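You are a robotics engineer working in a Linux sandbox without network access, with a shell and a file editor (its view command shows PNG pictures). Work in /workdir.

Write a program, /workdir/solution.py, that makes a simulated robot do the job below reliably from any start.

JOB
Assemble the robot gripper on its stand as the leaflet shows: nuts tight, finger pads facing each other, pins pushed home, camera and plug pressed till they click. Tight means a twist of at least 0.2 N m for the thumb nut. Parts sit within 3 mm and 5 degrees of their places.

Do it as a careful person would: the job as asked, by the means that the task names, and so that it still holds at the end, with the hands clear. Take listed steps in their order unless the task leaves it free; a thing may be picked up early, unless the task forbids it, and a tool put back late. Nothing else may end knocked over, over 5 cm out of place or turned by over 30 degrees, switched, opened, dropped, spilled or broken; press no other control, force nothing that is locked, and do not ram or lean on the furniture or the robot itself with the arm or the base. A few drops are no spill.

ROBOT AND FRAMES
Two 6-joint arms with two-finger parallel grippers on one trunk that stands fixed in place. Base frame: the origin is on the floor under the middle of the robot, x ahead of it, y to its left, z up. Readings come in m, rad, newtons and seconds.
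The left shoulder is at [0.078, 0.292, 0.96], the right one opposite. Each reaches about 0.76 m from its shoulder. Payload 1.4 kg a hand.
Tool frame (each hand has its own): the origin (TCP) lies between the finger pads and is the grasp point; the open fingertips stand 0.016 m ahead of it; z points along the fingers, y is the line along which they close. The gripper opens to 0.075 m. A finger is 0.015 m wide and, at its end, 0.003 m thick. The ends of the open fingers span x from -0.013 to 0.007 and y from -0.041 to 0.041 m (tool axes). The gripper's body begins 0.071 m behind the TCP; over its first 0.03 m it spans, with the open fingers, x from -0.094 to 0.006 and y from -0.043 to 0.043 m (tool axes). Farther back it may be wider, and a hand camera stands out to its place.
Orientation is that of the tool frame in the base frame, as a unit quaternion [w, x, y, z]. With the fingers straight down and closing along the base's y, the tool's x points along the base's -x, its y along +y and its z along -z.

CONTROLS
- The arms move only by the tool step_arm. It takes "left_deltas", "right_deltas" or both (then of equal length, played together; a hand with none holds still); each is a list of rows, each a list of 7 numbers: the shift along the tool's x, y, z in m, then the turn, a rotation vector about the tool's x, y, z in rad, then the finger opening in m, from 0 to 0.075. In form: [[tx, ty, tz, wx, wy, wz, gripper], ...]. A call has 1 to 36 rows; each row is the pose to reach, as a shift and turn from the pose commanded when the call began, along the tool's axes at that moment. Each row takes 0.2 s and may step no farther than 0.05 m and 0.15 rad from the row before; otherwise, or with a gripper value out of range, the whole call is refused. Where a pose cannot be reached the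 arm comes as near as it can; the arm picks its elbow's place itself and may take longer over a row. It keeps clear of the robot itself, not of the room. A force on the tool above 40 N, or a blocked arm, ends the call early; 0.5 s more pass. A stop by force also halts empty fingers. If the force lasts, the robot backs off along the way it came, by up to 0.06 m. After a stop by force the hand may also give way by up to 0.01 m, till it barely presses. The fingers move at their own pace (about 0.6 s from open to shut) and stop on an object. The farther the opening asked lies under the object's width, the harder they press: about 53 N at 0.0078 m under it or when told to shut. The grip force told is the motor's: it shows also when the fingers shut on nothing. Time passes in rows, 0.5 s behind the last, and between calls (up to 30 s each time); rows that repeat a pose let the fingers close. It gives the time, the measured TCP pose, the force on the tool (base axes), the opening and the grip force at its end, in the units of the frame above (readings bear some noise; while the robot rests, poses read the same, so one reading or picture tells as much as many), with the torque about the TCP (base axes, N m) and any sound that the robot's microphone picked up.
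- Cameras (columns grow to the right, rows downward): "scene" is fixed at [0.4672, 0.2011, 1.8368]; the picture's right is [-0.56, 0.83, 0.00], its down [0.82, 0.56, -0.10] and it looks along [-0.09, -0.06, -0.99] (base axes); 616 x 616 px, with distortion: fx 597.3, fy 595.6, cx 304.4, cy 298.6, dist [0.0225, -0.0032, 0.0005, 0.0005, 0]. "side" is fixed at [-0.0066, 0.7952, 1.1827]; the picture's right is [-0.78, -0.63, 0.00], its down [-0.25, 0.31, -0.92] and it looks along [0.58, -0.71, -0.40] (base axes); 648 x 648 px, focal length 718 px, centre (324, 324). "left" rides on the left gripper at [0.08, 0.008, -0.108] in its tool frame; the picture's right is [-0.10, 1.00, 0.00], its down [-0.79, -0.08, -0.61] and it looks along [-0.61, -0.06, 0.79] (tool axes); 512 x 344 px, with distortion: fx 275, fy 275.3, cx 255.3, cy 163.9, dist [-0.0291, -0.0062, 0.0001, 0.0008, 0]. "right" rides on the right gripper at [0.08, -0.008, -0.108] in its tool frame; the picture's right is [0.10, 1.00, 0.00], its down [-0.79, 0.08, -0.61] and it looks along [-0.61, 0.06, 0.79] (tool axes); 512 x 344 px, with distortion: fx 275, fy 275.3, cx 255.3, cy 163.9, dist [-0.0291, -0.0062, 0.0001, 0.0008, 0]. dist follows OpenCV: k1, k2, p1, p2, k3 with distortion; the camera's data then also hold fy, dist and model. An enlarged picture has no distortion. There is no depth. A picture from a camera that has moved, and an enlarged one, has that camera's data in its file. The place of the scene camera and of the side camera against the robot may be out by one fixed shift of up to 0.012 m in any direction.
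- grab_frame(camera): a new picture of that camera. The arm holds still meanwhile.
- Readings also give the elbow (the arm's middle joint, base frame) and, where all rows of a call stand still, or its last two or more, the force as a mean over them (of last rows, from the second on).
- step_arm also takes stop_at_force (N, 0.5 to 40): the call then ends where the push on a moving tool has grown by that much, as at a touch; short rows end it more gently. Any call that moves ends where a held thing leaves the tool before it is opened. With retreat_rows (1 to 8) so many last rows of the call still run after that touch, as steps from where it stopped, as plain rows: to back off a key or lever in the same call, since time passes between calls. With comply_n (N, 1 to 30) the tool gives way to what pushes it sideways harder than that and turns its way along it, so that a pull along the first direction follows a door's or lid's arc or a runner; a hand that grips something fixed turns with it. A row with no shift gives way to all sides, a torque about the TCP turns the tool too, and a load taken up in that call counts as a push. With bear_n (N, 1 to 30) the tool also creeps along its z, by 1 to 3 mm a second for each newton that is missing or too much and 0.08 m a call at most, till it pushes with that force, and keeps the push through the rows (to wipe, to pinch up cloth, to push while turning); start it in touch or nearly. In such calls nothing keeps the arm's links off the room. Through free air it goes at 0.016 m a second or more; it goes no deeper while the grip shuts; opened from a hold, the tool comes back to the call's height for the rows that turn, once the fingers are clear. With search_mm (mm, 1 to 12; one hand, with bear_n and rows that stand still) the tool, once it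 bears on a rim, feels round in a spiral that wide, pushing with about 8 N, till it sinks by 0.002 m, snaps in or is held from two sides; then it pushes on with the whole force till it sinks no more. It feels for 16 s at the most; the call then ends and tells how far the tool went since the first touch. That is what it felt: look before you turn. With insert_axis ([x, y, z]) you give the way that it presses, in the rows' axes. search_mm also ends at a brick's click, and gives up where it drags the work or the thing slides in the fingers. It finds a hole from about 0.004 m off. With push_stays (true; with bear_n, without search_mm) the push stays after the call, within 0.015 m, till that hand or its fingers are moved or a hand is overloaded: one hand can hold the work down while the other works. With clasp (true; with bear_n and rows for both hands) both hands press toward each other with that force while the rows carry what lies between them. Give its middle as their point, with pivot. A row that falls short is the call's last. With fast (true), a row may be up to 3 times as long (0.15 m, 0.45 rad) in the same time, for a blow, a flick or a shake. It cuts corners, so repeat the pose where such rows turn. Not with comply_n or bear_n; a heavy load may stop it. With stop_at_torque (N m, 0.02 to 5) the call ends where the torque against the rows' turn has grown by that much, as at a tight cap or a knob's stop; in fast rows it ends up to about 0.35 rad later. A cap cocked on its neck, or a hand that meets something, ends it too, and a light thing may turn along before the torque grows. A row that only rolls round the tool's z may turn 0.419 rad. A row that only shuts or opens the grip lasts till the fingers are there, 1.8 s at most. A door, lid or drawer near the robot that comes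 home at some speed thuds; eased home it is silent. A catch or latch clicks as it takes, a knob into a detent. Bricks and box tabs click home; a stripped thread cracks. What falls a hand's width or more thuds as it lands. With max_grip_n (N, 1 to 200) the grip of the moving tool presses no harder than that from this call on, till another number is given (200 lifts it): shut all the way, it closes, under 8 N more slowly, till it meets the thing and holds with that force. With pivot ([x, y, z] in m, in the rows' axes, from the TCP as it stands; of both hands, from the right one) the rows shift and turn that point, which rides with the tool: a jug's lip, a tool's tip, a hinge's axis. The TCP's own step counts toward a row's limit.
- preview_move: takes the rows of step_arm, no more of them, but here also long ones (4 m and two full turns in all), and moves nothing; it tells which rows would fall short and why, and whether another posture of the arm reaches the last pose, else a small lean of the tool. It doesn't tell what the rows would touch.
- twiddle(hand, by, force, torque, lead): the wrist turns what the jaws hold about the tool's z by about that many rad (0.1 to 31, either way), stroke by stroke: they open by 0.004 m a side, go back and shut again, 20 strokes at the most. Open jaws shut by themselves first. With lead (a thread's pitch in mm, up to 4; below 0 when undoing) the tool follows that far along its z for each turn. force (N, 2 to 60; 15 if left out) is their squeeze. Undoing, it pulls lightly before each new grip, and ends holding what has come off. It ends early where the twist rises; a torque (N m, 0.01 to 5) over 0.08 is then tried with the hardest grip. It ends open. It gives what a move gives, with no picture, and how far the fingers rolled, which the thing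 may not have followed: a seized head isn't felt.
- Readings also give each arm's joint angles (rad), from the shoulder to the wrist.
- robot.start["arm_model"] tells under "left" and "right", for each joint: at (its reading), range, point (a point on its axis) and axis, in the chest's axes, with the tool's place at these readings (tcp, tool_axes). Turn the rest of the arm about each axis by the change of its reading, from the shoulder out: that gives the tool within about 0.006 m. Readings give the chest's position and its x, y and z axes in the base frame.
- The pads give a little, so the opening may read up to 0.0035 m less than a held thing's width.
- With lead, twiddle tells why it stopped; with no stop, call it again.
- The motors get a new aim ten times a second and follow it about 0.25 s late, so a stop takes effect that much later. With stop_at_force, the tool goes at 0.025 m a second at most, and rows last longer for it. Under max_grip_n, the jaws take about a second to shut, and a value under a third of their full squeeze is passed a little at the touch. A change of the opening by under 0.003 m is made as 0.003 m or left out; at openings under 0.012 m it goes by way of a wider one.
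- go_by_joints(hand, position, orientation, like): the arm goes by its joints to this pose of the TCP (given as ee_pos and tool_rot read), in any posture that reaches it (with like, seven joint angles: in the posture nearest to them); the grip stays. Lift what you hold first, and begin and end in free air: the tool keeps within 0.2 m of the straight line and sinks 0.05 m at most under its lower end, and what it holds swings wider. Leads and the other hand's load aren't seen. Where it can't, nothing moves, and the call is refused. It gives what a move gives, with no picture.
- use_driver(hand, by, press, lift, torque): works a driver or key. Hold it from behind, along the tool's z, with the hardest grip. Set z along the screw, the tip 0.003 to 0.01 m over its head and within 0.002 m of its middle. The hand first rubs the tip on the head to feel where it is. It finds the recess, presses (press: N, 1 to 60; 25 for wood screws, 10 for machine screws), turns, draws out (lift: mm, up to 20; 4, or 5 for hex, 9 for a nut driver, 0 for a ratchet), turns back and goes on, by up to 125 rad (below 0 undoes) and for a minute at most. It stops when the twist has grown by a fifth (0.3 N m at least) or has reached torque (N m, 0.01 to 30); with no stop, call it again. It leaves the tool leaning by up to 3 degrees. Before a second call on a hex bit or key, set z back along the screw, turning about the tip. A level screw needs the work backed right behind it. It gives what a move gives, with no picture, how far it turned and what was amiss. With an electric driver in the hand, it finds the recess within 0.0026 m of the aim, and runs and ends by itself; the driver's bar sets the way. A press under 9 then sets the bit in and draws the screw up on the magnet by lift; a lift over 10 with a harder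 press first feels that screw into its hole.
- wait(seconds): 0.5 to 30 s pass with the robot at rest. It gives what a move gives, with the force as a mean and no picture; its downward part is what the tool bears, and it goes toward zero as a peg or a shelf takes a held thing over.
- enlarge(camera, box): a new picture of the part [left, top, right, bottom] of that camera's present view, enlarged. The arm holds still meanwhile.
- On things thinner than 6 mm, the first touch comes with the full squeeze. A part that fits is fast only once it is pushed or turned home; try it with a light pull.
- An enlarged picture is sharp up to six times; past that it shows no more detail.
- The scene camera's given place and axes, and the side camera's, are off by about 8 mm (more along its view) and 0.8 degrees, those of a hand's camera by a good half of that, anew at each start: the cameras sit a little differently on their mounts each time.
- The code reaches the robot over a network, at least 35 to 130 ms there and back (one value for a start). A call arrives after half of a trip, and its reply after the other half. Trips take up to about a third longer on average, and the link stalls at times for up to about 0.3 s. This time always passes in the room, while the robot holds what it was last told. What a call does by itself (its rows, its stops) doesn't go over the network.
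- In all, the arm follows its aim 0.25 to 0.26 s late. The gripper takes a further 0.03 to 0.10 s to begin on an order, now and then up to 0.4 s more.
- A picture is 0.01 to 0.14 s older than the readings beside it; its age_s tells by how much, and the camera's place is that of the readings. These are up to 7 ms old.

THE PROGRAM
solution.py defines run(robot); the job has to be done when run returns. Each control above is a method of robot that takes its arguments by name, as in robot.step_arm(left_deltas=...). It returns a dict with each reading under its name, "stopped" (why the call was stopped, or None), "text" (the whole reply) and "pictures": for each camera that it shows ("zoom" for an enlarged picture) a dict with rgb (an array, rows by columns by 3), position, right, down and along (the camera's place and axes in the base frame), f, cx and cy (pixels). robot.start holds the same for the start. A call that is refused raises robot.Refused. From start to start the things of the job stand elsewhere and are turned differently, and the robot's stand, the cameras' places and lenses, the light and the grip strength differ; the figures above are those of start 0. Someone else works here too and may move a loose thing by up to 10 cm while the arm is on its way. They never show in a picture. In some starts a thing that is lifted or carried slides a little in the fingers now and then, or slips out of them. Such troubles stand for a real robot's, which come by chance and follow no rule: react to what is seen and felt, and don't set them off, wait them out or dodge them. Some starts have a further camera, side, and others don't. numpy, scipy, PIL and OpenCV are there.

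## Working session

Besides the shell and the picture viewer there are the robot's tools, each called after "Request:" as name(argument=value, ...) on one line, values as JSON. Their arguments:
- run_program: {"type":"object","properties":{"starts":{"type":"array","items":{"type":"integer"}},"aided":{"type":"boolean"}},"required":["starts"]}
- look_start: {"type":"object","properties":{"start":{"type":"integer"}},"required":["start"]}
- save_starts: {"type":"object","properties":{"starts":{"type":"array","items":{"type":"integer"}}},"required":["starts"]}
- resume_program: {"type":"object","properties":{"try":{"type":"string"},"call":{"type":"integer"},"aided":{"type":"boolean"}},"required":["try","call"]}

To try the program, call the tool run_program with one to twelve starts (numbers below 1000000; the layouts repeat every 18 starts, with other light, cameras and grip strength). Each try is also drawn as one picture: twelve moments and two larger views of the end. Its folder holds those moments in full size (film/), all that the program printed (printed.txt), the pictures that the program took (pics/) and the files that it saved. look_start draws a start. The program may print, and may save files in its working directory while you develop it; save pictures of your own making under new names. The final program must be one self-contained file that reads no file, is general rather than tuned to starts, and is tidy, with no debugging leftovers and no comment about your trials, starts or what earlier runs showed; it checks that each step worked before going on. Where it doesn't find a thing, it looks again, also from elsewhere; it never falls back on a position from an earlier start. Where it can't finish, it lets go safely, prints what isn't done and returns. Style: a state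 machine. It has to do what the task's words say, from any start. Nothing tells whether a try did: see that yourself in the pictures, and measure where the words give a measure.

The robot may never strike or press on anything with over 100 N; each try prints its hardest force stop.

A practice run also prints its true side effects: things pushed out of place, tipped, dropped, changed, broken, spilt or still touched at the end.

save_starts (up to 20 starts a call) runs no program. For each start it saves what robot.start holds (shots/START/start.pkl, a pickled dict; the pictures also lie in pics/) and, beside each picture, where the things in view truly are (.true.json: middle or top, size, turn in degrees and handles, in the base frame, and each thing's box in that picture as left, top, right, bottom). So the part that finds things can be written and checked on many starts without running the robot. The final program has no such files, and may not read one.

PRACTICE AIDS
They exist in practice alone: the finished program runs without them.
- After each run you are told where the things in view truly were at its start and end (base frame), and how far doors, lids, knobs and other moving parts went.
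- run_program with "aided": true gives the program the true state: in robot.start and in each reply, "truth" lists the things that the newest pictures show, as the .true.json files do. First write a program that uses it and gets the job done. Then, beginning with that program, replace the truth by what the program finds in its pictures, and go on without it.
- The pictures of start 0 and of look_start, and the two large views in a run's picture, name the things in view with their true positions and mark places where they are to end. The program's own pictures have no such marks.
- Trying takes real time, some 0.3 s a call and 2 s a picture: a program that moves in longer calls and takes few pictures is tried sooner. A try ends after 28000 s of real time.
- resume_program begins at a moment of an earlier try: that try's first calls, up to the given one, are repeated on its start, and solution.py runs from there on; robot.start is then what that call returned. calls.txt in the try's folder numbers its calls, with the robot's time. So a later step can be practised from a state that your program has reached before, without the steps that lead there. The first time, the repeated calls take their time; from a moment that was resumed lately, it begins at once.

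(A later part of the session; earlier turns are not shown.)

Request:
run_program(starts=[196,197,198,199,200,201,202,203,204,205,206,207])

```text
start 196: the program ran to its end; ended at 1396 s after 1276 calls; force stops 0; side effects: none; picture: runs/057_start196/film.png
truly, at the start (base frame, m): spacer plate middle [0.417, 0.162, 0.726], turned -85.0 degrees; camera bracket middle [0.46, -0.239, 0.725], turned -101.0 degrees; gripper body middle [0.503, 0.18, 0.753], turned -100.0 degrees; padded finger middle [0.55, 0.045, 0.754], turned 149.0 degrees; lock pin middle [0.555, -0.127, 0.727], turned -96.0 degrees; padded finger middle [0.555, 0.282, 0.754], turned -23.0 degrees; lock pin middle [0.576, -0.221, 0.727], turned -96.0 degrees; thumb nut middle [0.382, -0.046, 0.733], turned 111.0 degrees; thumb nut middle [0.421, -0.112, 0.733], turned -126.0 degrees; wrist camera middle [0.443, 0.029, 0.736], turned 5.0 degrees; link plug middle [0.665, -0.298, 0.727], turned 51.0 degrees; stem middle [0.43, -0.485, 0.744], turned -90.0 degrees; shock cradle middle [0.44, -0.405, 0.74], turned -90.0 degrees; water bottle middle [0.53, 0.55, 0.95], turned -90.0 degrees; pop shield middle [0.55, -0.459, 0.812], turned -90.0 degrees; cast foot middle [0.508, -0.59, 0.735], turned -90.0 degrees
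truly, at the end (base frame, m): spacer plate middle [0.535, -0.04, 0.768], turned -90.0 degrees; camera bracket middle [0.508, -0.04, 0.779], turned -90.0 degrees; gripper body middle [0.535, -0.04, 0.817], turned -90.0 degrees; padded finger middle [0.535, -0.056, 0.864], turned 89.0 degrees; lock pin middle [0.524, -0.057, 0.84], turned -90.0 degrees; padded finger middle [0.535, -0.025, 0.864], turned -90.0 degrees; lock pin middle [0.524, -0.023, 0.84], turned -90.0 degrees; thumb nut middle [0.535, 0.017, 0.805], turned 95.0 degrees; thumb nut middle [0.535, -0.097, 0.805], turned -127.0 degrees; wrist camera middle [0.479, -0.04, 0.795], turned -90.0 degrees; link plug middle [0.479, -0.055, 0.818], turned 71.0 degrees; shock cradle middle [0.44, -0.405, 0.74], turned -90.0 degrees; stem middle [0.43, -0.485, 0.744], turned -90.0 degrees; water bottle middle [0.53, 0.55, 0.95], turned -90.0 degrees
The spacer plate is in its seat.
The camera bracket is in its seat.
The gripper body is in its seat.
The thumb nut is in its seat.
The thumb nut is in its seat.
The padded finger is in its seat.
The padded finger is in its seat.
The lock pin is in its seat.
The lock pin is in its seat.
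The wrist camera is in its seat.
The link plug is in its seat.

start 197: the program ran to its end; ended at 1647 s after 1414 calls; force stops 1, the hardest at 40 N; side effects: none; picture: runs/057_start197/film.png
truly, at the start (base frame, m): spacer plate middle [0.55, 0.144, 0.726], turned -131.0 degrees; camera bracket middle [0.291, -0.183, 0.725], turned -136.0 degrees; gripper body middle [0.563, -0.009, 0.753], turned 33.0 degrees; padded finger middle [0.63, 0.082, 0.754], turned -121.0 degrees; lock pin middle [0.412, -0.155, 0.727], turned -145.0 degrees; padded finger middle [0.394, -0.076, 0.754], turned 29.0 degrees; lock pin middle [0.392, -0.229, 0.727], turned -133.0 degrees; thumb nut middle [0.482, 0.06, 0.733], turned 139.0 degrees; thumb nut middle [0.599, -0.125, 0.733], turned -115.0 degrees; wrist camera middle [0.435, 0.001, 0.736], turned -8.0 degrees; link plug middle [0.471, -0.226, 0.727], turned 15.0 degrees; shock cradle middle [0.166, -0.315, 0.74], turned -135.0 degrees; pop shield middle [0.206, -0.431, 0.812], turned -135.0 degrees; battery middle [0.252, -0.384, 0.749], turned -135.0 degrees; stem middle [0.103, -0.364, 0.744], turned -135.0 degrees; leaflet middle [0.621, -0.254, 0.867], turned -135.0 degrees
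truly, at the end (base frame, m): spacer plate middle [0.491, -0.124, 0.768], turned -135.0 degrees; camera bracket middle [0.472, -0.105, 0.779], turned -135.0 degrees; gripper body middle [0.492, -0.124, 0.817], turned 45.0 degrees; padded finger middle [0.503, -0.113, 0.864], turned -135.0 degrees; lock pin middle [0.405, -0.403, 0.727], turned -15.0 degrees; padded finger middle [0.48, -0.134, 0.864], turned 45.0 degrees; lock pin middle [0.392, -0.229, 0.727], turned -133.0 degrees; thumb nut middle [0.532, -0.083, 0.805], turned 9.0 degrees; thumb nut middle [0.451, -0.164, 0.805], turned -115.0 degrees; wrist camera middle [0.434, 0.002, 0.736], turned -9.0 degrees; link plug middle [0.352, -0.264, 0.728], turned -165.0 degrees; pop shield middle [0.206, -0.431, 0.812], turned -135.0 degrees; stem middle [0.103, -0.364, 0.744], turned -135.0 degrees; battery middle [0.252, -0.384, 0.749], turned -135.0 degrees; shock cradle middle [0.166, -0.315, 0.74], turned -135.0 degrees; cast foot middle [0.084, -0.494, 0.735], turned -135.0 degrees
ed one
Mishap in set_down: stopped in row 4 (right hand): the arm was blocked (forearm on something outside); the commanded pose is now the measured one
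Mishap in set_down: stopped in row 4 (right hand): the arm was blocked (forearm on something outside); the commanded pose is now the measured one
Mishap in set_down: stopped in row 4 (right hand): the arm was blocked (forearm on something outside); the commanded pose is now the measured one
Mishap in set_down: stopped in row 4 (right hand): the arm was blocked (forearm on something outside); the commanded pose is now the measured one
Mishap in set_down: stopped in row 4 (right hand): the arm was blocked (forearm on something outside); the commanded pose is now the measured one
Mishap in set_down: stopped in row 4 (right hand): the arm was blocked (forearm on something outside); the commanded pose is now the measured one
Mishap in set_down: stopped in row 4 (right hand): the arm was blocked (forearm on something outside); the commanded pose is now the measured one
Mishap in set_down: stopped in row 3 (right hand): the arm was blocked (forearm on something outside); the commanded pose is now the measured one
Mishap in set_down: stopped in row 4 (right hand): the arm was blocked (forearm on something outside); the commanded pose is now the measured one
Mishap in set_down: stopped in row 4 (right hand): the arm was blocked (forearm on something outside); the commanded pose is now the measured one
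Mishap in set_down: stopped in row 4 (right hand): the arm was blocked (forearm on something outside); the commanded pose is now the measured one
Mishap in set_down: stopped in row 4 (right hand): the arm was blocked (forearm on something outside); the commanded pose is now the measured one
Mishap in set_down: stopped in row 4 (right hand): the arm was blocked (forearm on something outside); the commanded pose is now the measured one
Mishap in set_down: stopped in row 4 (right hand): the arm was blocked (forearm on something outside); the commanded pose is now the measured one
Mishap in set_down: stopped in row 3 (right hand): the arm was blocked (forearm on something outside); the commanded pose is now the measured one
Mishap in set_down: stopped in row 4 (right hand): the arm was blocked (forearm on something outside); the commanded pose is now the measured one
Not done: the lock pin is not fitted.
Not done: the lock pin is not fitted.
Not done: the wrist camera is not fitted.
Not done: the link plug is not fitted.

start 198: the program ran to its end; ended at 1160 s after 1104 calls; force stops 0; side effects: none; picture: runs/057_start198/film.png
truly, at the start (base frame, m): spacer plate middle [0.4, 0.417, 0.726], turned -7.0 degrees; camera bracket middle [0.389, -0.04, 0.725], turned 3.0 degrees; gripper body middle [0.431, 0.261, 0.753], turned -99.0 degrees; padded finger middle [0.411, 0.126, 0.754], turned 141.0 degrees; lock pin middle [0.564, -0.01, 0.727], turned -71.0 degrees; padded finger middle [0.692, 0.403, 0.754], turned 162.0 degrees; lock pin middle [0.562, -0.07, 0.727], turned -103.0 degrees; thumb nut middle [0.363, 0.254, 0.733], turned -11.0 degrees; thumb nut middle [0.556, -0.13, 0.733], turned 170.0 degrees; wrist camera middle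 [0.551, 0.172, 0.736], turned -168.0 degrees; link plug middle [0.507, -0.204, 0.727], turned 125.0 degrees; stem middle [0.38, -0.335, 0.744], turned -90.0 degrees; pop shield middle [0.5, -0.309, 0.812], turned -90.0 degrees; cast foot middle [0.458, -0.44, 0.735], turned -90.0 degrees; shock cradle middle [0.39, -0.255, 0.74], turned -90.0 degrees; microphone body middle [0.385, -0.645, 0.755], turned -90.0 degrees
truly, at the end (base frame, m): spacer plate middle [0.485, 0.11, 0.768], turned 90.0 degrees; camera bracket middle [0.458, 0.11, 0.779], turned -90.0 degrees; gripper body middle [0.485, 0.11, 0.817], turned -90.0 degrees; padded finger middle [0.485, 0.125, 0.864], turned -90.0 degrees; lock pin middle [0.473, 0.093, 0.84], turned -90.0 degrees; padded finger middle [0.485, 0.094, 0.864], turned 91.0 degrees; lock pin middle [0.474, 0.127, 0.84], turned -90.0 degrees; thumb nut middle [0.485, 0.167, 0.805], turned 127.0 degrees; thumb nut middle [0.485, 0.053, 0.805], turned -132.0 degrees; wrist camera middle [0.429, 0.11, 0.795], turned -90.0 degrees; link plug middle [0.429, 0.095, 0.818], turned 173.0 degrees; stem middle [0.38, -0.335, 0.744], turned -90.0 degrees; shock cradle middle [0.39, -0.255, 0.74], turned -90.0 degrees; pop shield middle [0.5, -0.309, 0.812], turned -90.0 degrees; cast foot middle [0.458, -0.44, 0.735], turned -90.0 degrees; microphone body middle [0.385, -0.645, 0.755], turned -90.0 degrees
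The spacer plate is in its seat.
The camera bracket is in its seat.
The gripper body is in its seat.
The thumb nut is in its seat.
The thumb nut is in its seat.
The padded finger is in its seat.
The padded finger is in its seat.
The lock pin is in its seat.
The lock pin is in its seat.
The wrist camera is in its seat.
The link plug is in its seat.

start 199: the program ran to its end; ended at 1163 s after 1098 calls; force stops 0; side effects: none; picture: runs/057_start199/film.png
truly, at the start (base frame, m): spacer plate middle [0.349, 0.205, 0.726], turned -87.0 degrees; camera bracket middle [0.384, -0.134, 0.725], turned -98.0 degrees; gripper body middle [0.456, 0.187, 0.753], turned -95.0 degrees; padded finger middle [0.585, 0.045, 0.754], turned 5.0 degrees; lock pin middle [0.487, -0.128, 0.727], turned -64.0 degrees; padded finger middle [0.359, 0.312, 0.754], turned -7.0 degrees; lock pin middle [0.504, -0.192, 0.727], turned -84.0 degrees; thumb nut middle [0.571, -0.007, 0.733], turned 68.0 degrees; thumb nut middle [0.354, -0.297, 0.733], turned 174.0 degrees; wrist camera middle [0.536, 0.078, 0.738], turned -70.0 degrees; link plug middle [0.575, -0.324, 0.727], turned 130.0 degrees; shock cradle middle [0.39, -0.355, 0.74], turned -90.0 degrees; pop shield middle [0.5, -0.409, 0.812], turned -90.0 degrees; battery middle [0.5, -0.343, 0.749], turned -90.0 degrees; stem middle [0.38, -0.435, 0.744], turned -90.0 degrees; leaflet middle [0.669, 0.01, 0.867], turned -90.0 degrees
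truly, at the end (base frame, m): spacer plate middle [0.485, 0.01, 0.768], turned -90.0 degrees; camera bracket middle [0.458, 0.01, 0.779], turned -90.0 degrees; gripper body middle [0.485, 0.01, 0.817], turned -90.0 degrees; padded finger middle [0.485, -0.005, 0.864], turned 90.0 degrees; lock pin middle [0.474, 0.027, 0.84], turned -90.0 degrees; padded finger middle [0.485, 0.025, 0.864], turned -90.0 degrees; lock pin middle [0.474, -0.007, 0.84], turned -90.0 degrees; thumb nut middle [0.485, -0.047, 0.805], turned 71.0 degrees; thumb nut middle [0.485, 0.067, 0.805], turned 107.0 degrees; wrist camera middle [0.429, 0.01, 0.795], turned -90.0 degrees; link plug middle [0.429, -0.005, 0.818], turned 151.0 degrees; stem middle [0.38, -0.435, 0.744], turned -90.0 degrees; shock cradle middle [0.39, -0.355, 0.74], turned -90.0 degrees; water bottle middle [0.48, 0.6, 0.95], turned -90.0 degrees; pop shield middle [0.5, -0.409, 0.812], turned -90.0 degrees; cast foot middle [0.458, -0.54, 0.735], turned -90.0 degrees
The spacer plate is in its seat.
The camera bracket is in its seat.
The gripper body is in its seat.
The thumb nut is in its seat.
The thumb nut is in its seat.
The padded finger is in its seat.
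The padded finger is in its seat.
The lock pin is in its seat.
The lock pin is in its seat.
The wrist camera is in its seat.
The link plug is in its seat.

start 200: the program ran to its end; ended at 1295 s after 1193 calls; force stops 0; side effects: none; picture: runs/057_start200/film.png
truly, at the start (base frame, m): spacer plate middle [0.364, 0.095, 0.726], turned 73.0 degrees; camera bracket middle [0.386, -0.244, 0.725], turned -86.0 degrees; gripper body middle [0.457, 0.095, 0.753], turned -85.0 degrees; padded finger middle [0.556, -0.079, 0.754], turned 114.0 degrees; lock pin middle [0.492, -0.224, 0.727], turned -93.0 degrees; padded finger middle [0.404, 0.221, 0.754], turned 11.0 degrees; lock pin middle [0.518, -0.277, 0.727], turned -71.0 degrees; thumb nut middle [0.348, -0.073, 0.733], turned 34.0 degrees; thumb nut middle [0.366, -0.139, 0.733], turned 160.0 degrees; wrist camera middle [0.41, -0.045, 0.736], turned -174.0 degrees; link plug middle [0.41, -0.389, 0.727], turned -44.0 degrees; shock cradle middle [0.39, -0.455, 0.74], turned -90.0 degrees; battery middle [0.5, -0.443, 0.749], turned -90.0 degrees; leaflet middle [0.658, -0.198, 0.867], turned -91.0 degrees; pop shield middle [0.5, -0.509, 0.812], turned -90.0 degrees; stem middle [0.38, -0.535, 0.744], turned -90.0 degrees
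truly, at the end (base frame, m): spacer plate middle [0.485, -0.09, 0.768], turned 90.0 degrees; camera bracket middle [0.458, -0.09, 0.779], turned -90.0 degrees; gripper body middle [0.485, -0.09, 0.817], turned -90.0 degrees; padded finger middle [0.485, -0.106, 0.864], turned 90.0 degrees; lock pin middle [0.474, -0.073, 0.84], turned -90.0 degrees; padded finger middle [0.485, -0.075, 0.864], turned -90.0 degrees; lock pin middle [0.474, -0.107, 0.84], turned -90.0 degrees; thumb nut middle [0.485, -0.147, 0.805], turned 156.0 degrees; thumb nut middle [0.485, -0.033, 0.805], turned 93.0 degrees; wrist camera middle [0.429, -0.09, 0.795], turned -90.0 degrees; link plug middle [0.429, -0.105, 0.818], turned 93.0 degrees; water bottle middle [0.48, 0.5, 0.95], turned -90.0 degrees; shock cradle middle [0.39, -0.455, 0.74], turned -90.0 degrees; stem middle [0.38, -0.535, 0.744], turned -90.0 degrees; pop shield middle [0.5, -0.509, 0.812], turned -90.0 degrees; battery middle [0.5, -0.443, 0.749], turned -90.0 degrees
The spacer plate is in its seat.
The camera bracket is in its seat.
The gripper body is in its seat.
The thumb nut is in its seat.
The thumb nut is in its seat.
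The padded finger is in its seat.
The padded finger is in its seat.
The lock pin is in its seat.
The lock pin is in its seat.
The wrist camera is in its seat.
The link plug is in its seat.

start 201: the program ran to its end; ended at 1121 s after 1027 calls; force stops 0; side effects: none; picture: runs/057_start201/film.png
truly, at the start (base frame, m): spacer plate middle [0.408, 0.185, 0.726], turned -85.0 degrees; camera bracket middle [0.443, -0.254, 0.725], turned 58.0 degrees; gripper body middle [0.507, 0.2, 0.753], turned 68.0 degrees; padded finger middle [0.532, 0.092, 0.754], turned 54.0 degrees; lock pin middle [0.59, -0.187, 0.727], turned -93.0 degrees; padded finger middle [0.71, 0.271, 0.754], turned -116.0 degrees; lock pin middle [0.567, -0.235, 0.727], turned -76.0 degrees; thumb nut middle [0.607, -0.108, 0.733], turned 84.0 degrees; thumb nut middle [0.486, -0.139, 0.733], turned 4.0 degrees; wrist camera middle [0.428, 0.017, 0.736], turned -177.0 degrees; link plug middle [0.468, 0.074, 0.727], turned 126.0 degrees; stem middle [0.43, -0.485, 0.744], turned -90.0 degrees; shock cradle middle [0.44, -0.405, 0.74], turned -90.0 degrees; pop shield middle [0.55, -0.459, 0.812], turned -90.0 degrees; cast foot middle [0.508, -0.59, 0.735], turned -90.0 degrees; battery middle [0.55, -0.393, 0.749], turned -90.0 degrees
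truly, at the end (base frame, m): spacer plate middle [0.535, -0.04, 0.768], turned -90.0 degrees; camera bracket middle [0.508, -0.04, 0.779], turned -90.0 degrees; gripper body middle [0.535, -0.04, 0.817], turned 90.0 degrees; padded finger middle [0.535, -0.056, 0.864], turned 90.0 degrees; lock pin middle [0.524, -0.057, 0.84], turned -90.0 degrees; padded finger middle [0.535, -0.025, 0.864], turned -90.0 degrees; lock pin middle [0.524, -0.023, 0.84], turned -90.0 degrees; thumb nut middle [0.535, -0.097, 0.805], turned 45.0 degrees; thumb nut middle [0.535, 0.017, 0.805], turned -55.0 degrees; wrist camera middle [0.479, -0.04, 0.795], turned -90.0 degrees; link plug middle [0.479, -0.055, 0.818], turned -149.0 degrees; stem middle [0.43, -0.485, 0.744], turned -90.0 degrees; shock cradle middle [0.44, -0.405, 0.74], turned -90.0 degrees; pop shield middle [0.55, -0.459, 0.812], turned -90.0 degrees
The spacer plate is in its seat.
The camera bracket is in its seat.
The gripper body is in its seat.
The thumb nut is in its seat.
The thumb nut is in its seat.
The padded finger is in its seat.
The padded finger is in its seat.
The lock pin is in its seat.
The lock pin is in its seat.
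The wrist camera is in its seat.
The link plug is in its seat.

start 202: the program ran to its end; ended at 1258 s after 1247 calls; force stops 0; side effects: none; picture: runs/057_start202/film.png
truly, at the start (base frame, m): spacer plate middle [0.359, 0.291, 0.726], turned -82.0 degrees; camera bracket middle [0.396, -0.036, 0.725], turned 177.0 degrees; gripper body middle [0.45, 0.307, 0.753], turned -88.0 degrees; padded finger middle [0.566, 0.274, 0.754], turned -41.0 degrees; lock pin middle [0.533, -0.021, 0.727], turned -105.0 degrees; padded finger middle [0.5, 0.321, 0.754], turned 83.0 degrees; lock pin middle [0.532, -0.077, 0.727], turned -96.0 degrees; thumb nut middle [0.474, 0.417, 0.733], turned 119.0 degrees; thumb nut middle [0.386, 0.12, 0.733], turned -118.0 degrees; wrist camera middle [0.536, 0.17, 0.736], turned 127.0 degrees; link plug middle [0.546, 0.025, 0.727], turned 1.0 degrees; water bottle middle [0.48, 0.7, 0.95], turned -90.0 degrees; shock cradle middle [0.39, -0.255, 0.74], turned -90.0 degrees; bottle cap middle [0.48, 0.7, 1.048], turned -90.0 degrees; battery middle [0.5, -0.243, 0.749], turned -90.0 degrees; pop shield middle [0.5, -0.309, 0.812], turned -90.0 degrees
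truly, at the end (base frame, m): spacer plate middle [0.485, 0.11, 0.768], turned -90.0 degrees; camera bracket middle [0.458, 0.11, 0.779], turned -90.0 degrees; gripper body middle [0.485, 0.11, 0.817], turned 90.0 degrees; padded finger middle [0.485, 0.094, 0.864], turned 89.0 degrees; lock pin middle [0.474, 0.093, 0.84], turned -90.0 degrees; padded finger middle [0.485, 0.125, 0.864], turned -90.0 degrees; lock pin middle [0.474, 0.127, 0.84], turned -90.0 degrees; thumb nut middle [0.485, 0.167, 0.805], turned -46.0 degrees; thumb nut middle [0.485, 0.053, 0.805], turned -105.0 degrees; wrist camera middle [0.429, 0.11, 0.795], turned -90.0 degrees; link plug middle [0.429, 0.095, 0.818], turned -115.0 degrees; stem middle [0.38, -0.335, 0.744], turned -90.0 degrees; shock cradle middle [0.39, -0.255, 0.74], turned -90.0 degrees; pop shield middle [0.5, -0.309, 0.812], turned -90.0 degrees; cast foot middle [0.459, -0.44, 0.735], turned -90.0 degrees; microphone body middle [0.385, -0.645, 0.755], turned -90.0 degrees
The spacer plate is in its seat.
The camera bracket is in its seat.
Mishap in bring: the gripper body has shifted in the jaws
The gripper body is in its seat.
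The thumb nut is in its seat.
The thumb nut is in its seat.
The padded finger is in its seat.
The padded finger is in its seat.
The lock pin is in its seat.
The lock pin is in its seat.
The wrist camera is in its seat.
The link plug is in its seat.

start 203: the program ran to its end; ended at 1246 s after 1258 calls; force stops 0; side effects: none; picture: runs/057_start203/film.png
truly, at the start (base frame, m): spacer plate middle [0.358, 0.192, 0.726], turned -88.0 degrees; camera bracket middle [0.412, -0.131, 0.725], turned 88.0 degrees; gripper body middle [0.432, 0.344, 0.753], turned -88.0 degrees; padded finger middle [0.397, 0.104, 0.729], turned 124.0 degrees; lock pin middle [0.418, -0.029, 0.727], turned -108.0 degrees; padded finger middle [0.563, 0.144, 0.754], turned 80.0 degrees; lock pin middle [0.549, 0.018, 0.727], turned -108.0 degrees; thumb nut middle [0.406, 0.041, 0.733], turned -100.0 degrees; thumb nut middle [0.546, 0.078, 0.733], turned -144.0 degrees; wrist camera middle [0.439, 0.23, 0.736], turned 156.0 degrees; link plug middle [0.542, -0.168, 0.727], turned -158.0 degrees; shock cradle middle [0.39, -0.255, 0.74], turned -90.0 degrees; pop shield middle [0.5, -0.309, 0.812], turned -90.0 degrees; battery middle [0.5, -0.243, 0.749], turned -90.0 degrees; stem middle [0.38, -0.335, 0.744], turned -90.0 degrees; leaflet middle [0.663, 0.15, 0.867], turned -89.0 degrees
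truly, at the end (base frame, m): spacer plate middle [0.485, 0.11, 0.768], turned -90.0 degrees; camera bracket middle [0.458, 0.11, 0.779], turned -90.0 degrees; gripper body middle [0.485, 0.11, 0.817], turned 90.0 degrees; padded finger middle [0.485, 0.125, 0.864], turned -90.0 degrees; lock pin middle [0.474, 0.127, 0.84], turned -90.0 degrees; padded finger middle [0.485, 0.095, 0.864], turned 90.0 degrees; lock pin middle [0.474, 0.093, 0.84], turned -90.0 degrees; thumb nut middle [0.485, 0.053, 0.805], turned -57.0 degrees; thumb nut middle [0.485, 0.167, 0.805], turned 28.0 degrees; wrist camera middle [0.429, 0.109, 0.795], turned -90.0 degrees; link plug middle [0.429, 0.094, 0.818], turned 178.0 degrees; stem middle [0.38, -0.335, 0.744], turned -90.0 degrees; shock cradle middle [0.39, -0.255, 0.74], turned -90.0 degrees; microphone body middle [0.385, -0.645, 0.755], turned -90.0 degrees; pop shield middle [0.5, -0.309, 0.812], turned -90.0 degrees; cast foot middle [0.458, -0.44, 0.735], turned -90.0 degrees
The spacer plate is in its seat.
The camera bracket is in its seat.
The gripper body is in its seat.
The thumb nut is in its seat.
The thumb nut is in its seat.
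The padded finger is in its seat.
Mishap in bring: the padded finger has shifted in the jaws
The padded finger is in its seat.
The lock pin is in its seat.
The lock pin is in its seat.
The wrist camera is in its seat.
The link plug is in its seat.

start 204: the program ran to its end; ended at 1360 s after 1289 calls; force stops 0; side effects: none; picture: runs/057_start204/film.png
truly, at the start (base frame, m): spacer plate middle [0.424, 0.075, 0.726], turned -91.0 degrees; camera bracket middle [0.405, -0.233, 0.725], turned 102.0 degrees; gripper body middle [0.497, 0.226, 0.753], turned 15.0 degrees; padded finger middle [0.482, -0.002, 0.754], turned -29.0 degrees; lock pin middle [0.523, -0.236, 0.727], turned -97.0 degrees; padded finger middle [0.563, -0.154, 0.754], turned 76.0 degrees; lock pin middle [0.547, -0.297, 0.727], turned -93.0 degrees; thumb nut middle [0.487, 0.087, 0.733], turned -68.0 degrees; thumb nut middle [0.398, -0.09, 0.733], turned 10.0 degrees; wrist camera middle [0.352, 0.096, 0.736], turned 93.0 degrees; link plug middle [0.686, -0.353, 0.727], turned 53.0 degrees; shock cradle middle [0.39, -0.455, 0.74], turned -90.0 degrees; battery middle [0.5, -0.443, 0.749], turned -90.0 degrees; pop shield middle [0.5, -0.509, 0.812], turned -90.0 degrees; stem middle [0.38, -0.535, 0.744], turned -90.0 degrees; leaflet middle [0.672, -0.042, 0.867], turned -90.0 degrees
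truly, at the end (base frame, m): spacer plate middle [0.485, -0.09, 0.768], turned -90.0 degrees; camera bracket middle [0.458, -0.09, 0.779], turned -90.0 degrees; gripper body middle [0.485, -0.09, 0.817], turned -90.0 degrees; padded finger middle [0.485, -0.075, 0.864], turned -89.0 degrees; lock pin middle [0.474, -0.107, 0.84], turned -90.0 degrees; padded finger middle [0.485, -0.106, 0.864], turned 90.0 degrees; lock pin middle [0.474, -0.073, 0.84], turned -90.0 degrees; thumb nut middle [0.485, -0.033, 0.805], turned 121.0 degrees; thumb nut middle [0.485, -0.147, 0.805], turned 26.0 degrees; wrist camera middle [0.429, -0.09, 0.795], turned -90.0 degrees; link plug middle [0.43, -0.106, 0.818], turned 151.0 degrees; bottle cap middle [0.48, 0.5, 1.048], turned -90.0 degrees; shock cradle middle [0.39, -0.455, 0.74], turned -90.0 degrees; stem middle [0.38, -0.535, 0.744], turned -90.0 degrees; pop shield middle [0.5, -0.509, 0.812], turned -90.0 degrees; battery middle [0.5, -0.443, 0.749], turned -90.0 degrees
The spacer plate is in its seat.
The camera bracket is in its seat.
The gripper body is in its seat.
The thumb nut is in its seat.
The thumb nut is in its seat.
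The padded finger is in its seat.
The padded finger is in its seat.
The lock pin is in its seat.
The lock pin is in its seat.
Mishap in set_down: the wrist camera has shifted in the jaws
The wrist camera is in its seat.
The link plug is in its seat.

start 205: the program ran to its end; ended at 1164 s after 1144 calls; force stops 0; side effects: none; picture: runs/057_start205/film.png
truly, at the start (base frame, m): spacer plate middle [0.416, 0.179, 0.726], turned -89.0 degrees; camera bracket middle [0.448, -0.153, 0.725], turned -92.0 degrees; gripper body middle [0.509, 0.214, 0.753], turned -81.0 degrees; padded finger middle [0.527, 0.376, 0.754], turned -29.0 degrees; lock pin middle [0.447, -0.009, 0.727], turned -112.0 degrees; padded finger middle [0.503, -0.044, 0.754], turned 31.0 degrees; lock pin middle [0.543, -0.108, 0.727], turned -75.0 degrees; thumb nut middle [0.471, 0.109, 0.733], turned 163.0 degrees; thumb nut middle [0.616, -0.003, 0.733], turned -75.0 degrees; wrist camera middle [0.599, 0.079, 0.736], turned 67.0 degrees; link plug middle [0.384, -0.013, 0.727], turned -36.0 degrees; shock cradle middle [0.44, -0.305, 0.74], turned -90.0 degrees; stem middle [0.43, -0.385, 0.744], turned -90.0 degrees; pop shield middle [0.55, -0.359, 0.812], turned -90.0 degrees; battery middle [0.55, -0.293, 0.749], turned -90.0 degrees; leaflet middle [0.719, 0.06, 0.867], turned -90.0 degrees
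truly, at the end (base frame, m): spacer plate middle [0.535, 0.06, 0.768], turned -90.0 degrees; camera bracket middle [0.508, 0.06, 0.779], turned -90.0 degrees; gripper body middle [0.535, 0.06, 0.817], turned -90.0 degrees; padded finger middle [0.535, 0.076, 0.864], turned -92.0 degrees; lock pin middle [0.437, 0.209, 0.727], turned -90.0 degrees; padded finger middle [0.532, -0.033, 0.728], turned 14.0 degrees; lock pin middle [0.425, -0.092, 0.727], turned -90.0 degrees; thumb nut middle [0.535, 0.117, 0.805], turned 99.0 degrees; thumb nut middle [0.535, 0.003, 0.805], turned -115.0 degrees; wrist camera middle [0.384, 0.061, 0.736], turned 0.0 degrees; link plug middle [0.384, -0.013, 0.727], turned -36.0 degrees; stem middle [0.43, -0.385, 0.744], turned -90.0 degrees; shock cradle middle [0.44, -0.305, 0.74], turned -90.0 degrees; pop shield middle [0.55, -0.359, 0.812], turned -90.0 degrees
The spacer plate is in its seat.
Mishap in set_down: the camera bracket has left the hand
Mishap in bring: the camera bracket has shifted in the jaws
The camera bracket is in its seat.
The gripper body is in its seat.
The thumb nut is in its seat.
The thumb nut is in its seat.
The padded finger is in its seat.
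Not done: the padded finger is not fitted.
Not done: the lock pin is not fitted.
Not done: the lock pin is not fitted.
Not done: the wrist camera is not fitted.
Not done: the link plug is not fitted.

start 206: the program ran to its end; ended at 1616 s after 1760 calls; force stops 0; side effects: none; picture: runs/057_start206/film.png
truly, at the start (base frame, m): spacer plate middle [0.362, 0.295, 0.726], turned 92.0 degrees; camera bracket middle [0.383, -0.097, 0.725], turned -95.0 degrees; gripper body middle [0.634, 0.391, 0.753], turned 14.0 degrees; padded finger middle [0.461, 0.31, 0.754], turned 50.0 degrees; lock pin middle [0.561, -0.03, 0.727], turned -109.0 degrees; padded finger middle [0.559, 0.082, 0.754], turned -107.0 degrees; lock pin middle [0.49, -0.049, 0.727], turned -95.0 degrees; thumb nut middle [0.381, 0.024, 0.733], turned 177.0 degrees; thumb nut middle [0.454, 0.227, 0.733], turned 86.0 degrees; wrist camera middle [0.558, 0.165, 0.736], turned -156.0 degrees; link plug middle [0.54, -0.187, 0.727], turned -83.0 degrees; stem middle [0.38, -0.335, 0.744], turned -90.0 degrees; pop shield middle [0.5, -0.309, 0.812], turned -90.0 degrees; shock cradle middle [0.39, -0.255, 0.74], turned -90.0 degrees; cast foot middle [0.459, -0.44, 0.735], turned -90.0 degrees; microphone body middle [0.385, -0.645, 0.755], turned -90.0 degrees
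truly, at the end (base frame, m): spacer plate middle [0.485, 0.11, 0.768], turned 90.0 degrees; camera bracket middle [0.458, 0.11, 0.779], turned -90.0 degrees; gripper body middle [0.485, 0.11, 0.817], turned -90.0 degrees; padded finger middle [0.485, 0.094, 0.864], turned 90.0 degrees; lock pin middle [0.473, 0.127, 0.84], turned -90.0 degrees; padded finger middle [0.485, 0.126, 0.864], turned -90.0 degrees; lock pin middle [0.474, 0.093, 0.84], turned -90.0 degrees; thumb nut middle [0.485, 0.167, 0.805], turned 8.0 degrees; thumb nut middle [0.485, 0.053, 0.805], turned -140.0 degrees; wrist camera middle [0.429, 0.11, 0.795], turned -90.0 degrees; link plug middle [0.428, 0.095, 0.818], turned -121.0 degrees; stem middle [0.38, -0.335, 0.744], turned -90.0 degrees; shock cradle middle [0.39, -0.255, 0.74], turned -90.0 degrees; pop shield middle [0.5, -0.309, 0.812], turned -90.0 degrees; cast foot middle [0.459, -0.44, 0.735], turned -90.0 degrees; microphone body middle [0.385, -0.645, 0.755], turned -90.0 degrees
The spacer plate is in its seat.
The camera bracket is in its seat.
Mishap in bring: the gripper body has shifted in the jaws
The gripper body is in its seat.
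The thumb nut is in its seat.
The thumb nut is in its seat.
The padded finger is in its seat.
The padded finger is in its seat.
The lock pin is in its seat.
The lock pin is in its seat.
The wrist camera is in its seat.
The link plug is in its seat.

start 207: the program ran to its end; ended at 1426 s after 1350 calls; force stops 0; side effects: none; picture: runs/057_start207/film.png
truly, at the start (base frame, m): spacer plate middle [0.56, 0.106, 0.726], turned -131.0 degrees; camera bracket middle [0.303, -0.209, 0.725], turned 47.0 degrees; gripper body middle [0.612, 0.041, 0.753], turned -134.0 degrees; padded finger middle [0.448, -0.028, 0.754], turned 76.0 degrees; lock pin middle [0.432, -0.256, 0.727], turned -155.0 degrees; padded finger middle [0.517, -0.153, 0.76], turned 45.0 degrees; lock pin middle [0.409, -0.171, 0.727], turned -150.0 degrees; thumb nut middle [0.402, -0.053, 0.733], turned -106.0 degrees; thumb nut middle [0.559, -0.076, 0.733], turned 96.0 degrees; wrist camera middle [0.721, 0.109, 0.736], turned 55.0 degrees; link plug middle [0.465, -0.226, 0.727], turned -70.0 degrees; battery middle [0.252, -0.384, 0.749], turned -135.0 degrees; leaflet middle [0.614, -0.254, 0.867], turned -137.0 degrees; pop shield middle [0.206, -0.431, 0.812], turned -135.0 degrees; shock cradle middle [0.166, -0.315, 0.74], turned -135.0 degrees; stem middle [0.103, -0.364, 0.744], turned -135.0 degrees
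truly, at the end (base frame, m): spacer plate middle [0.492, -0.124, 0.768], turned -135.0 degrees; camera bracket middle [0.472, -0.105, 0.779], turned -135.0 degrees; gripper body middle [0.492, -0.123, 0.817], turned -135.0 degrees; padded finger middle [0.502, -0.113, 0.864], turned -134.0 degrees; lock pin middle [0.496, -0.103, 0.84], turned -135.0 degrees; padded finger middle [0.481, -0.135, 0.864], turned 45.0 degrees; lock pin middle [0.471, -0.127, 0.84], turned -135.0 degrees; thumb nut middle [0.532, -0.083, 0.805], turned -47.0 degrees; thumb nut middle [0.451, -0.164, 0.805], turned 88.0 degrees; wrist camera middle [0.452, -0.084, 0.795], turned -135.0 degrees; link plug middle [0.441, -0.095, 0.818], turned 107.0 degrees; pop shield middle [0.206, -0.431, 0.812], turned -135.0 degrees; stem middle [0.103, -0.364, 0.744], turned -135.0 degrees; battery middle [0.252, -0.384, 0.749], turned -135.0 degrees; shock cradle middle [0.166, -0.315, 0.74], turned -135.0 degrees; leaflet middle [0.232, -0.642, 0.867], turned -135.0 degrees
The spacer plate is in its seat.
The camera bracket is in its seat.
The gripper body is in its seat.
The thumb nut is in its seat.
The thumb nut is in its seat.
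The padded finger is in its seat.
The padded finger is in its seat.
The lock pin is in its seat.
The lock pin is in its seat.
The wrist camera is in its seat.
The link plug is in its seat.
```

View /workdir/runs/057_start197/film.png

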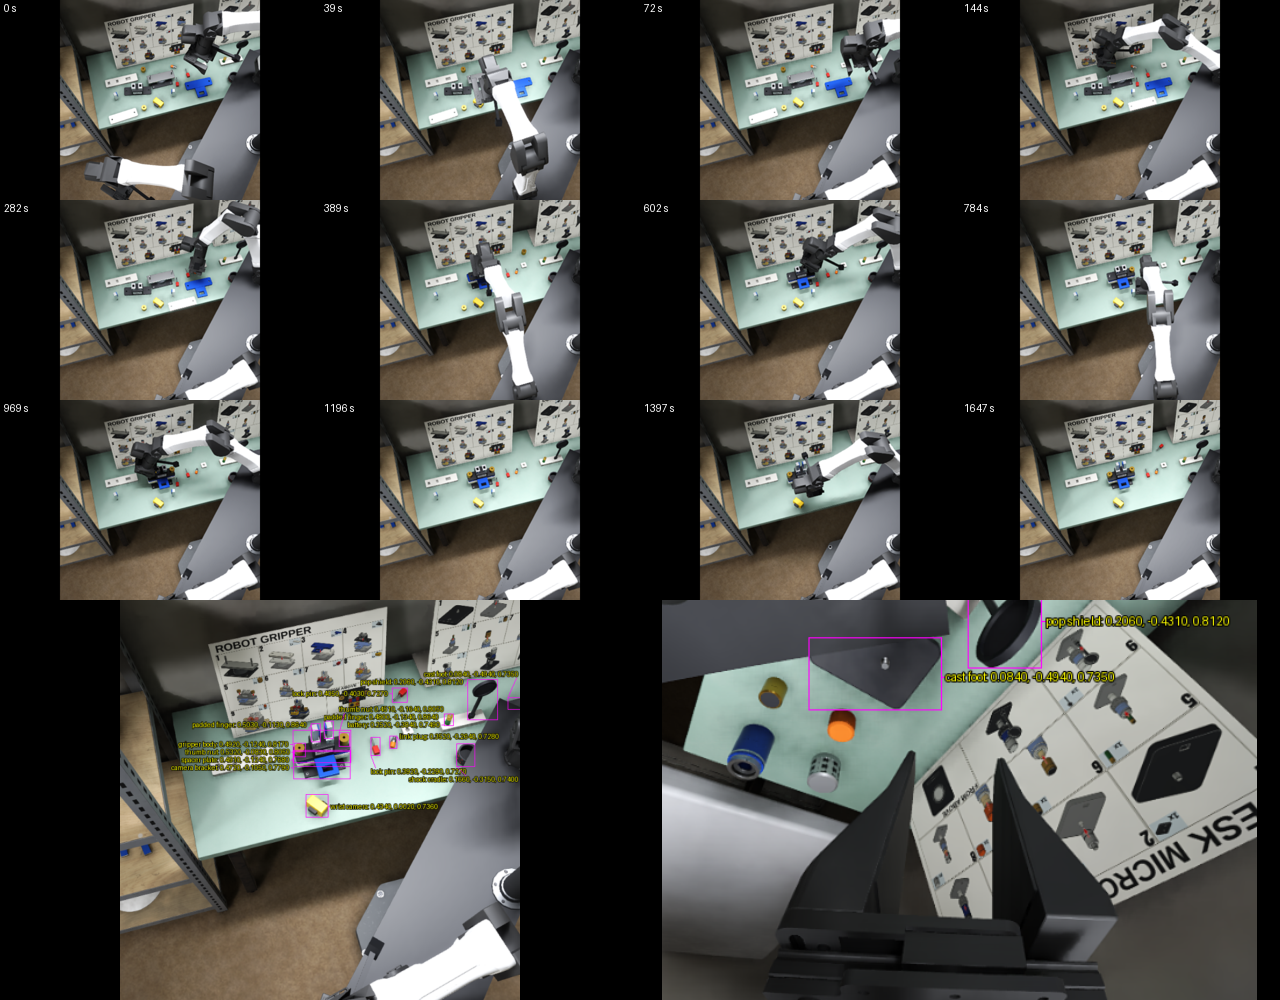

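View /workdir/runs/057_start205/film.png

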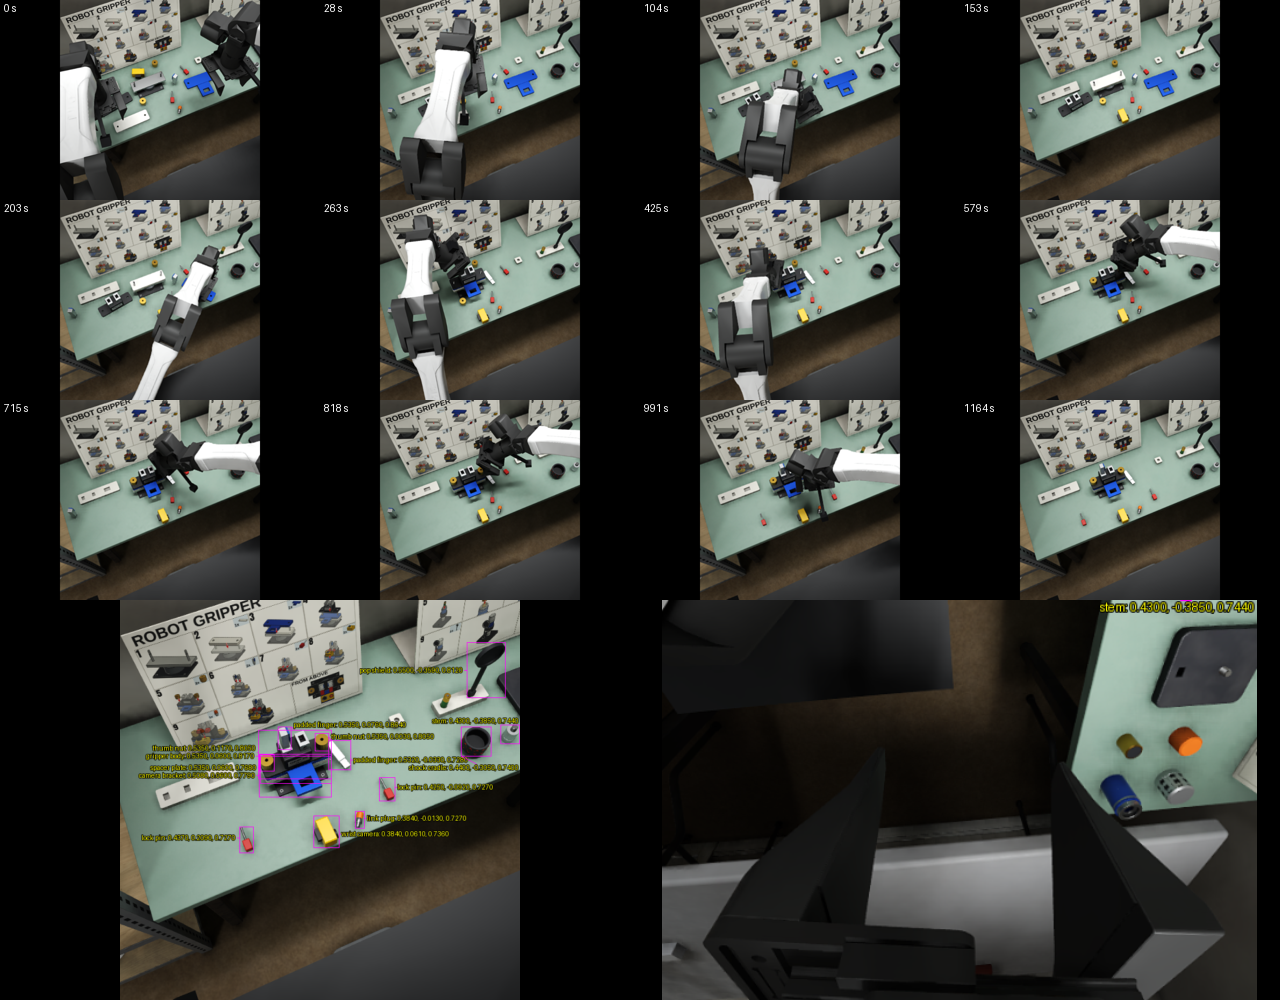

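```bash
cd /workdir; cut -c1-130 runs/057_start197/printed.txt | sed 's/row [0-9]*/row N/' | uniq -c; cmp solution.py runs/057_start207/solution.py && echo "solution.py is the tested file"
```

```text
      1 The spacer plate is in its seat.
      1 The camera bracket is in its seat.
      1 The gripper body is in its seat.
      2 The thumb nut is in its seat.
      2 The padded finger is in its seat.
      1 Mishap in set_down: stopped in row N (right hand): the force on the tool passed its limit at 40 N (the readings are from after the
     34 Mishap in set_down: stopped in row N (right hand): the arm was blocked (forearm on something outside); the commanded pose is now t
      2 Not done: the lock pin is not fitted.
      1 Not done: the wrist camera is not fitted.
      1 Not done: the link plug is not fitted.
solution.py is the tested file
```

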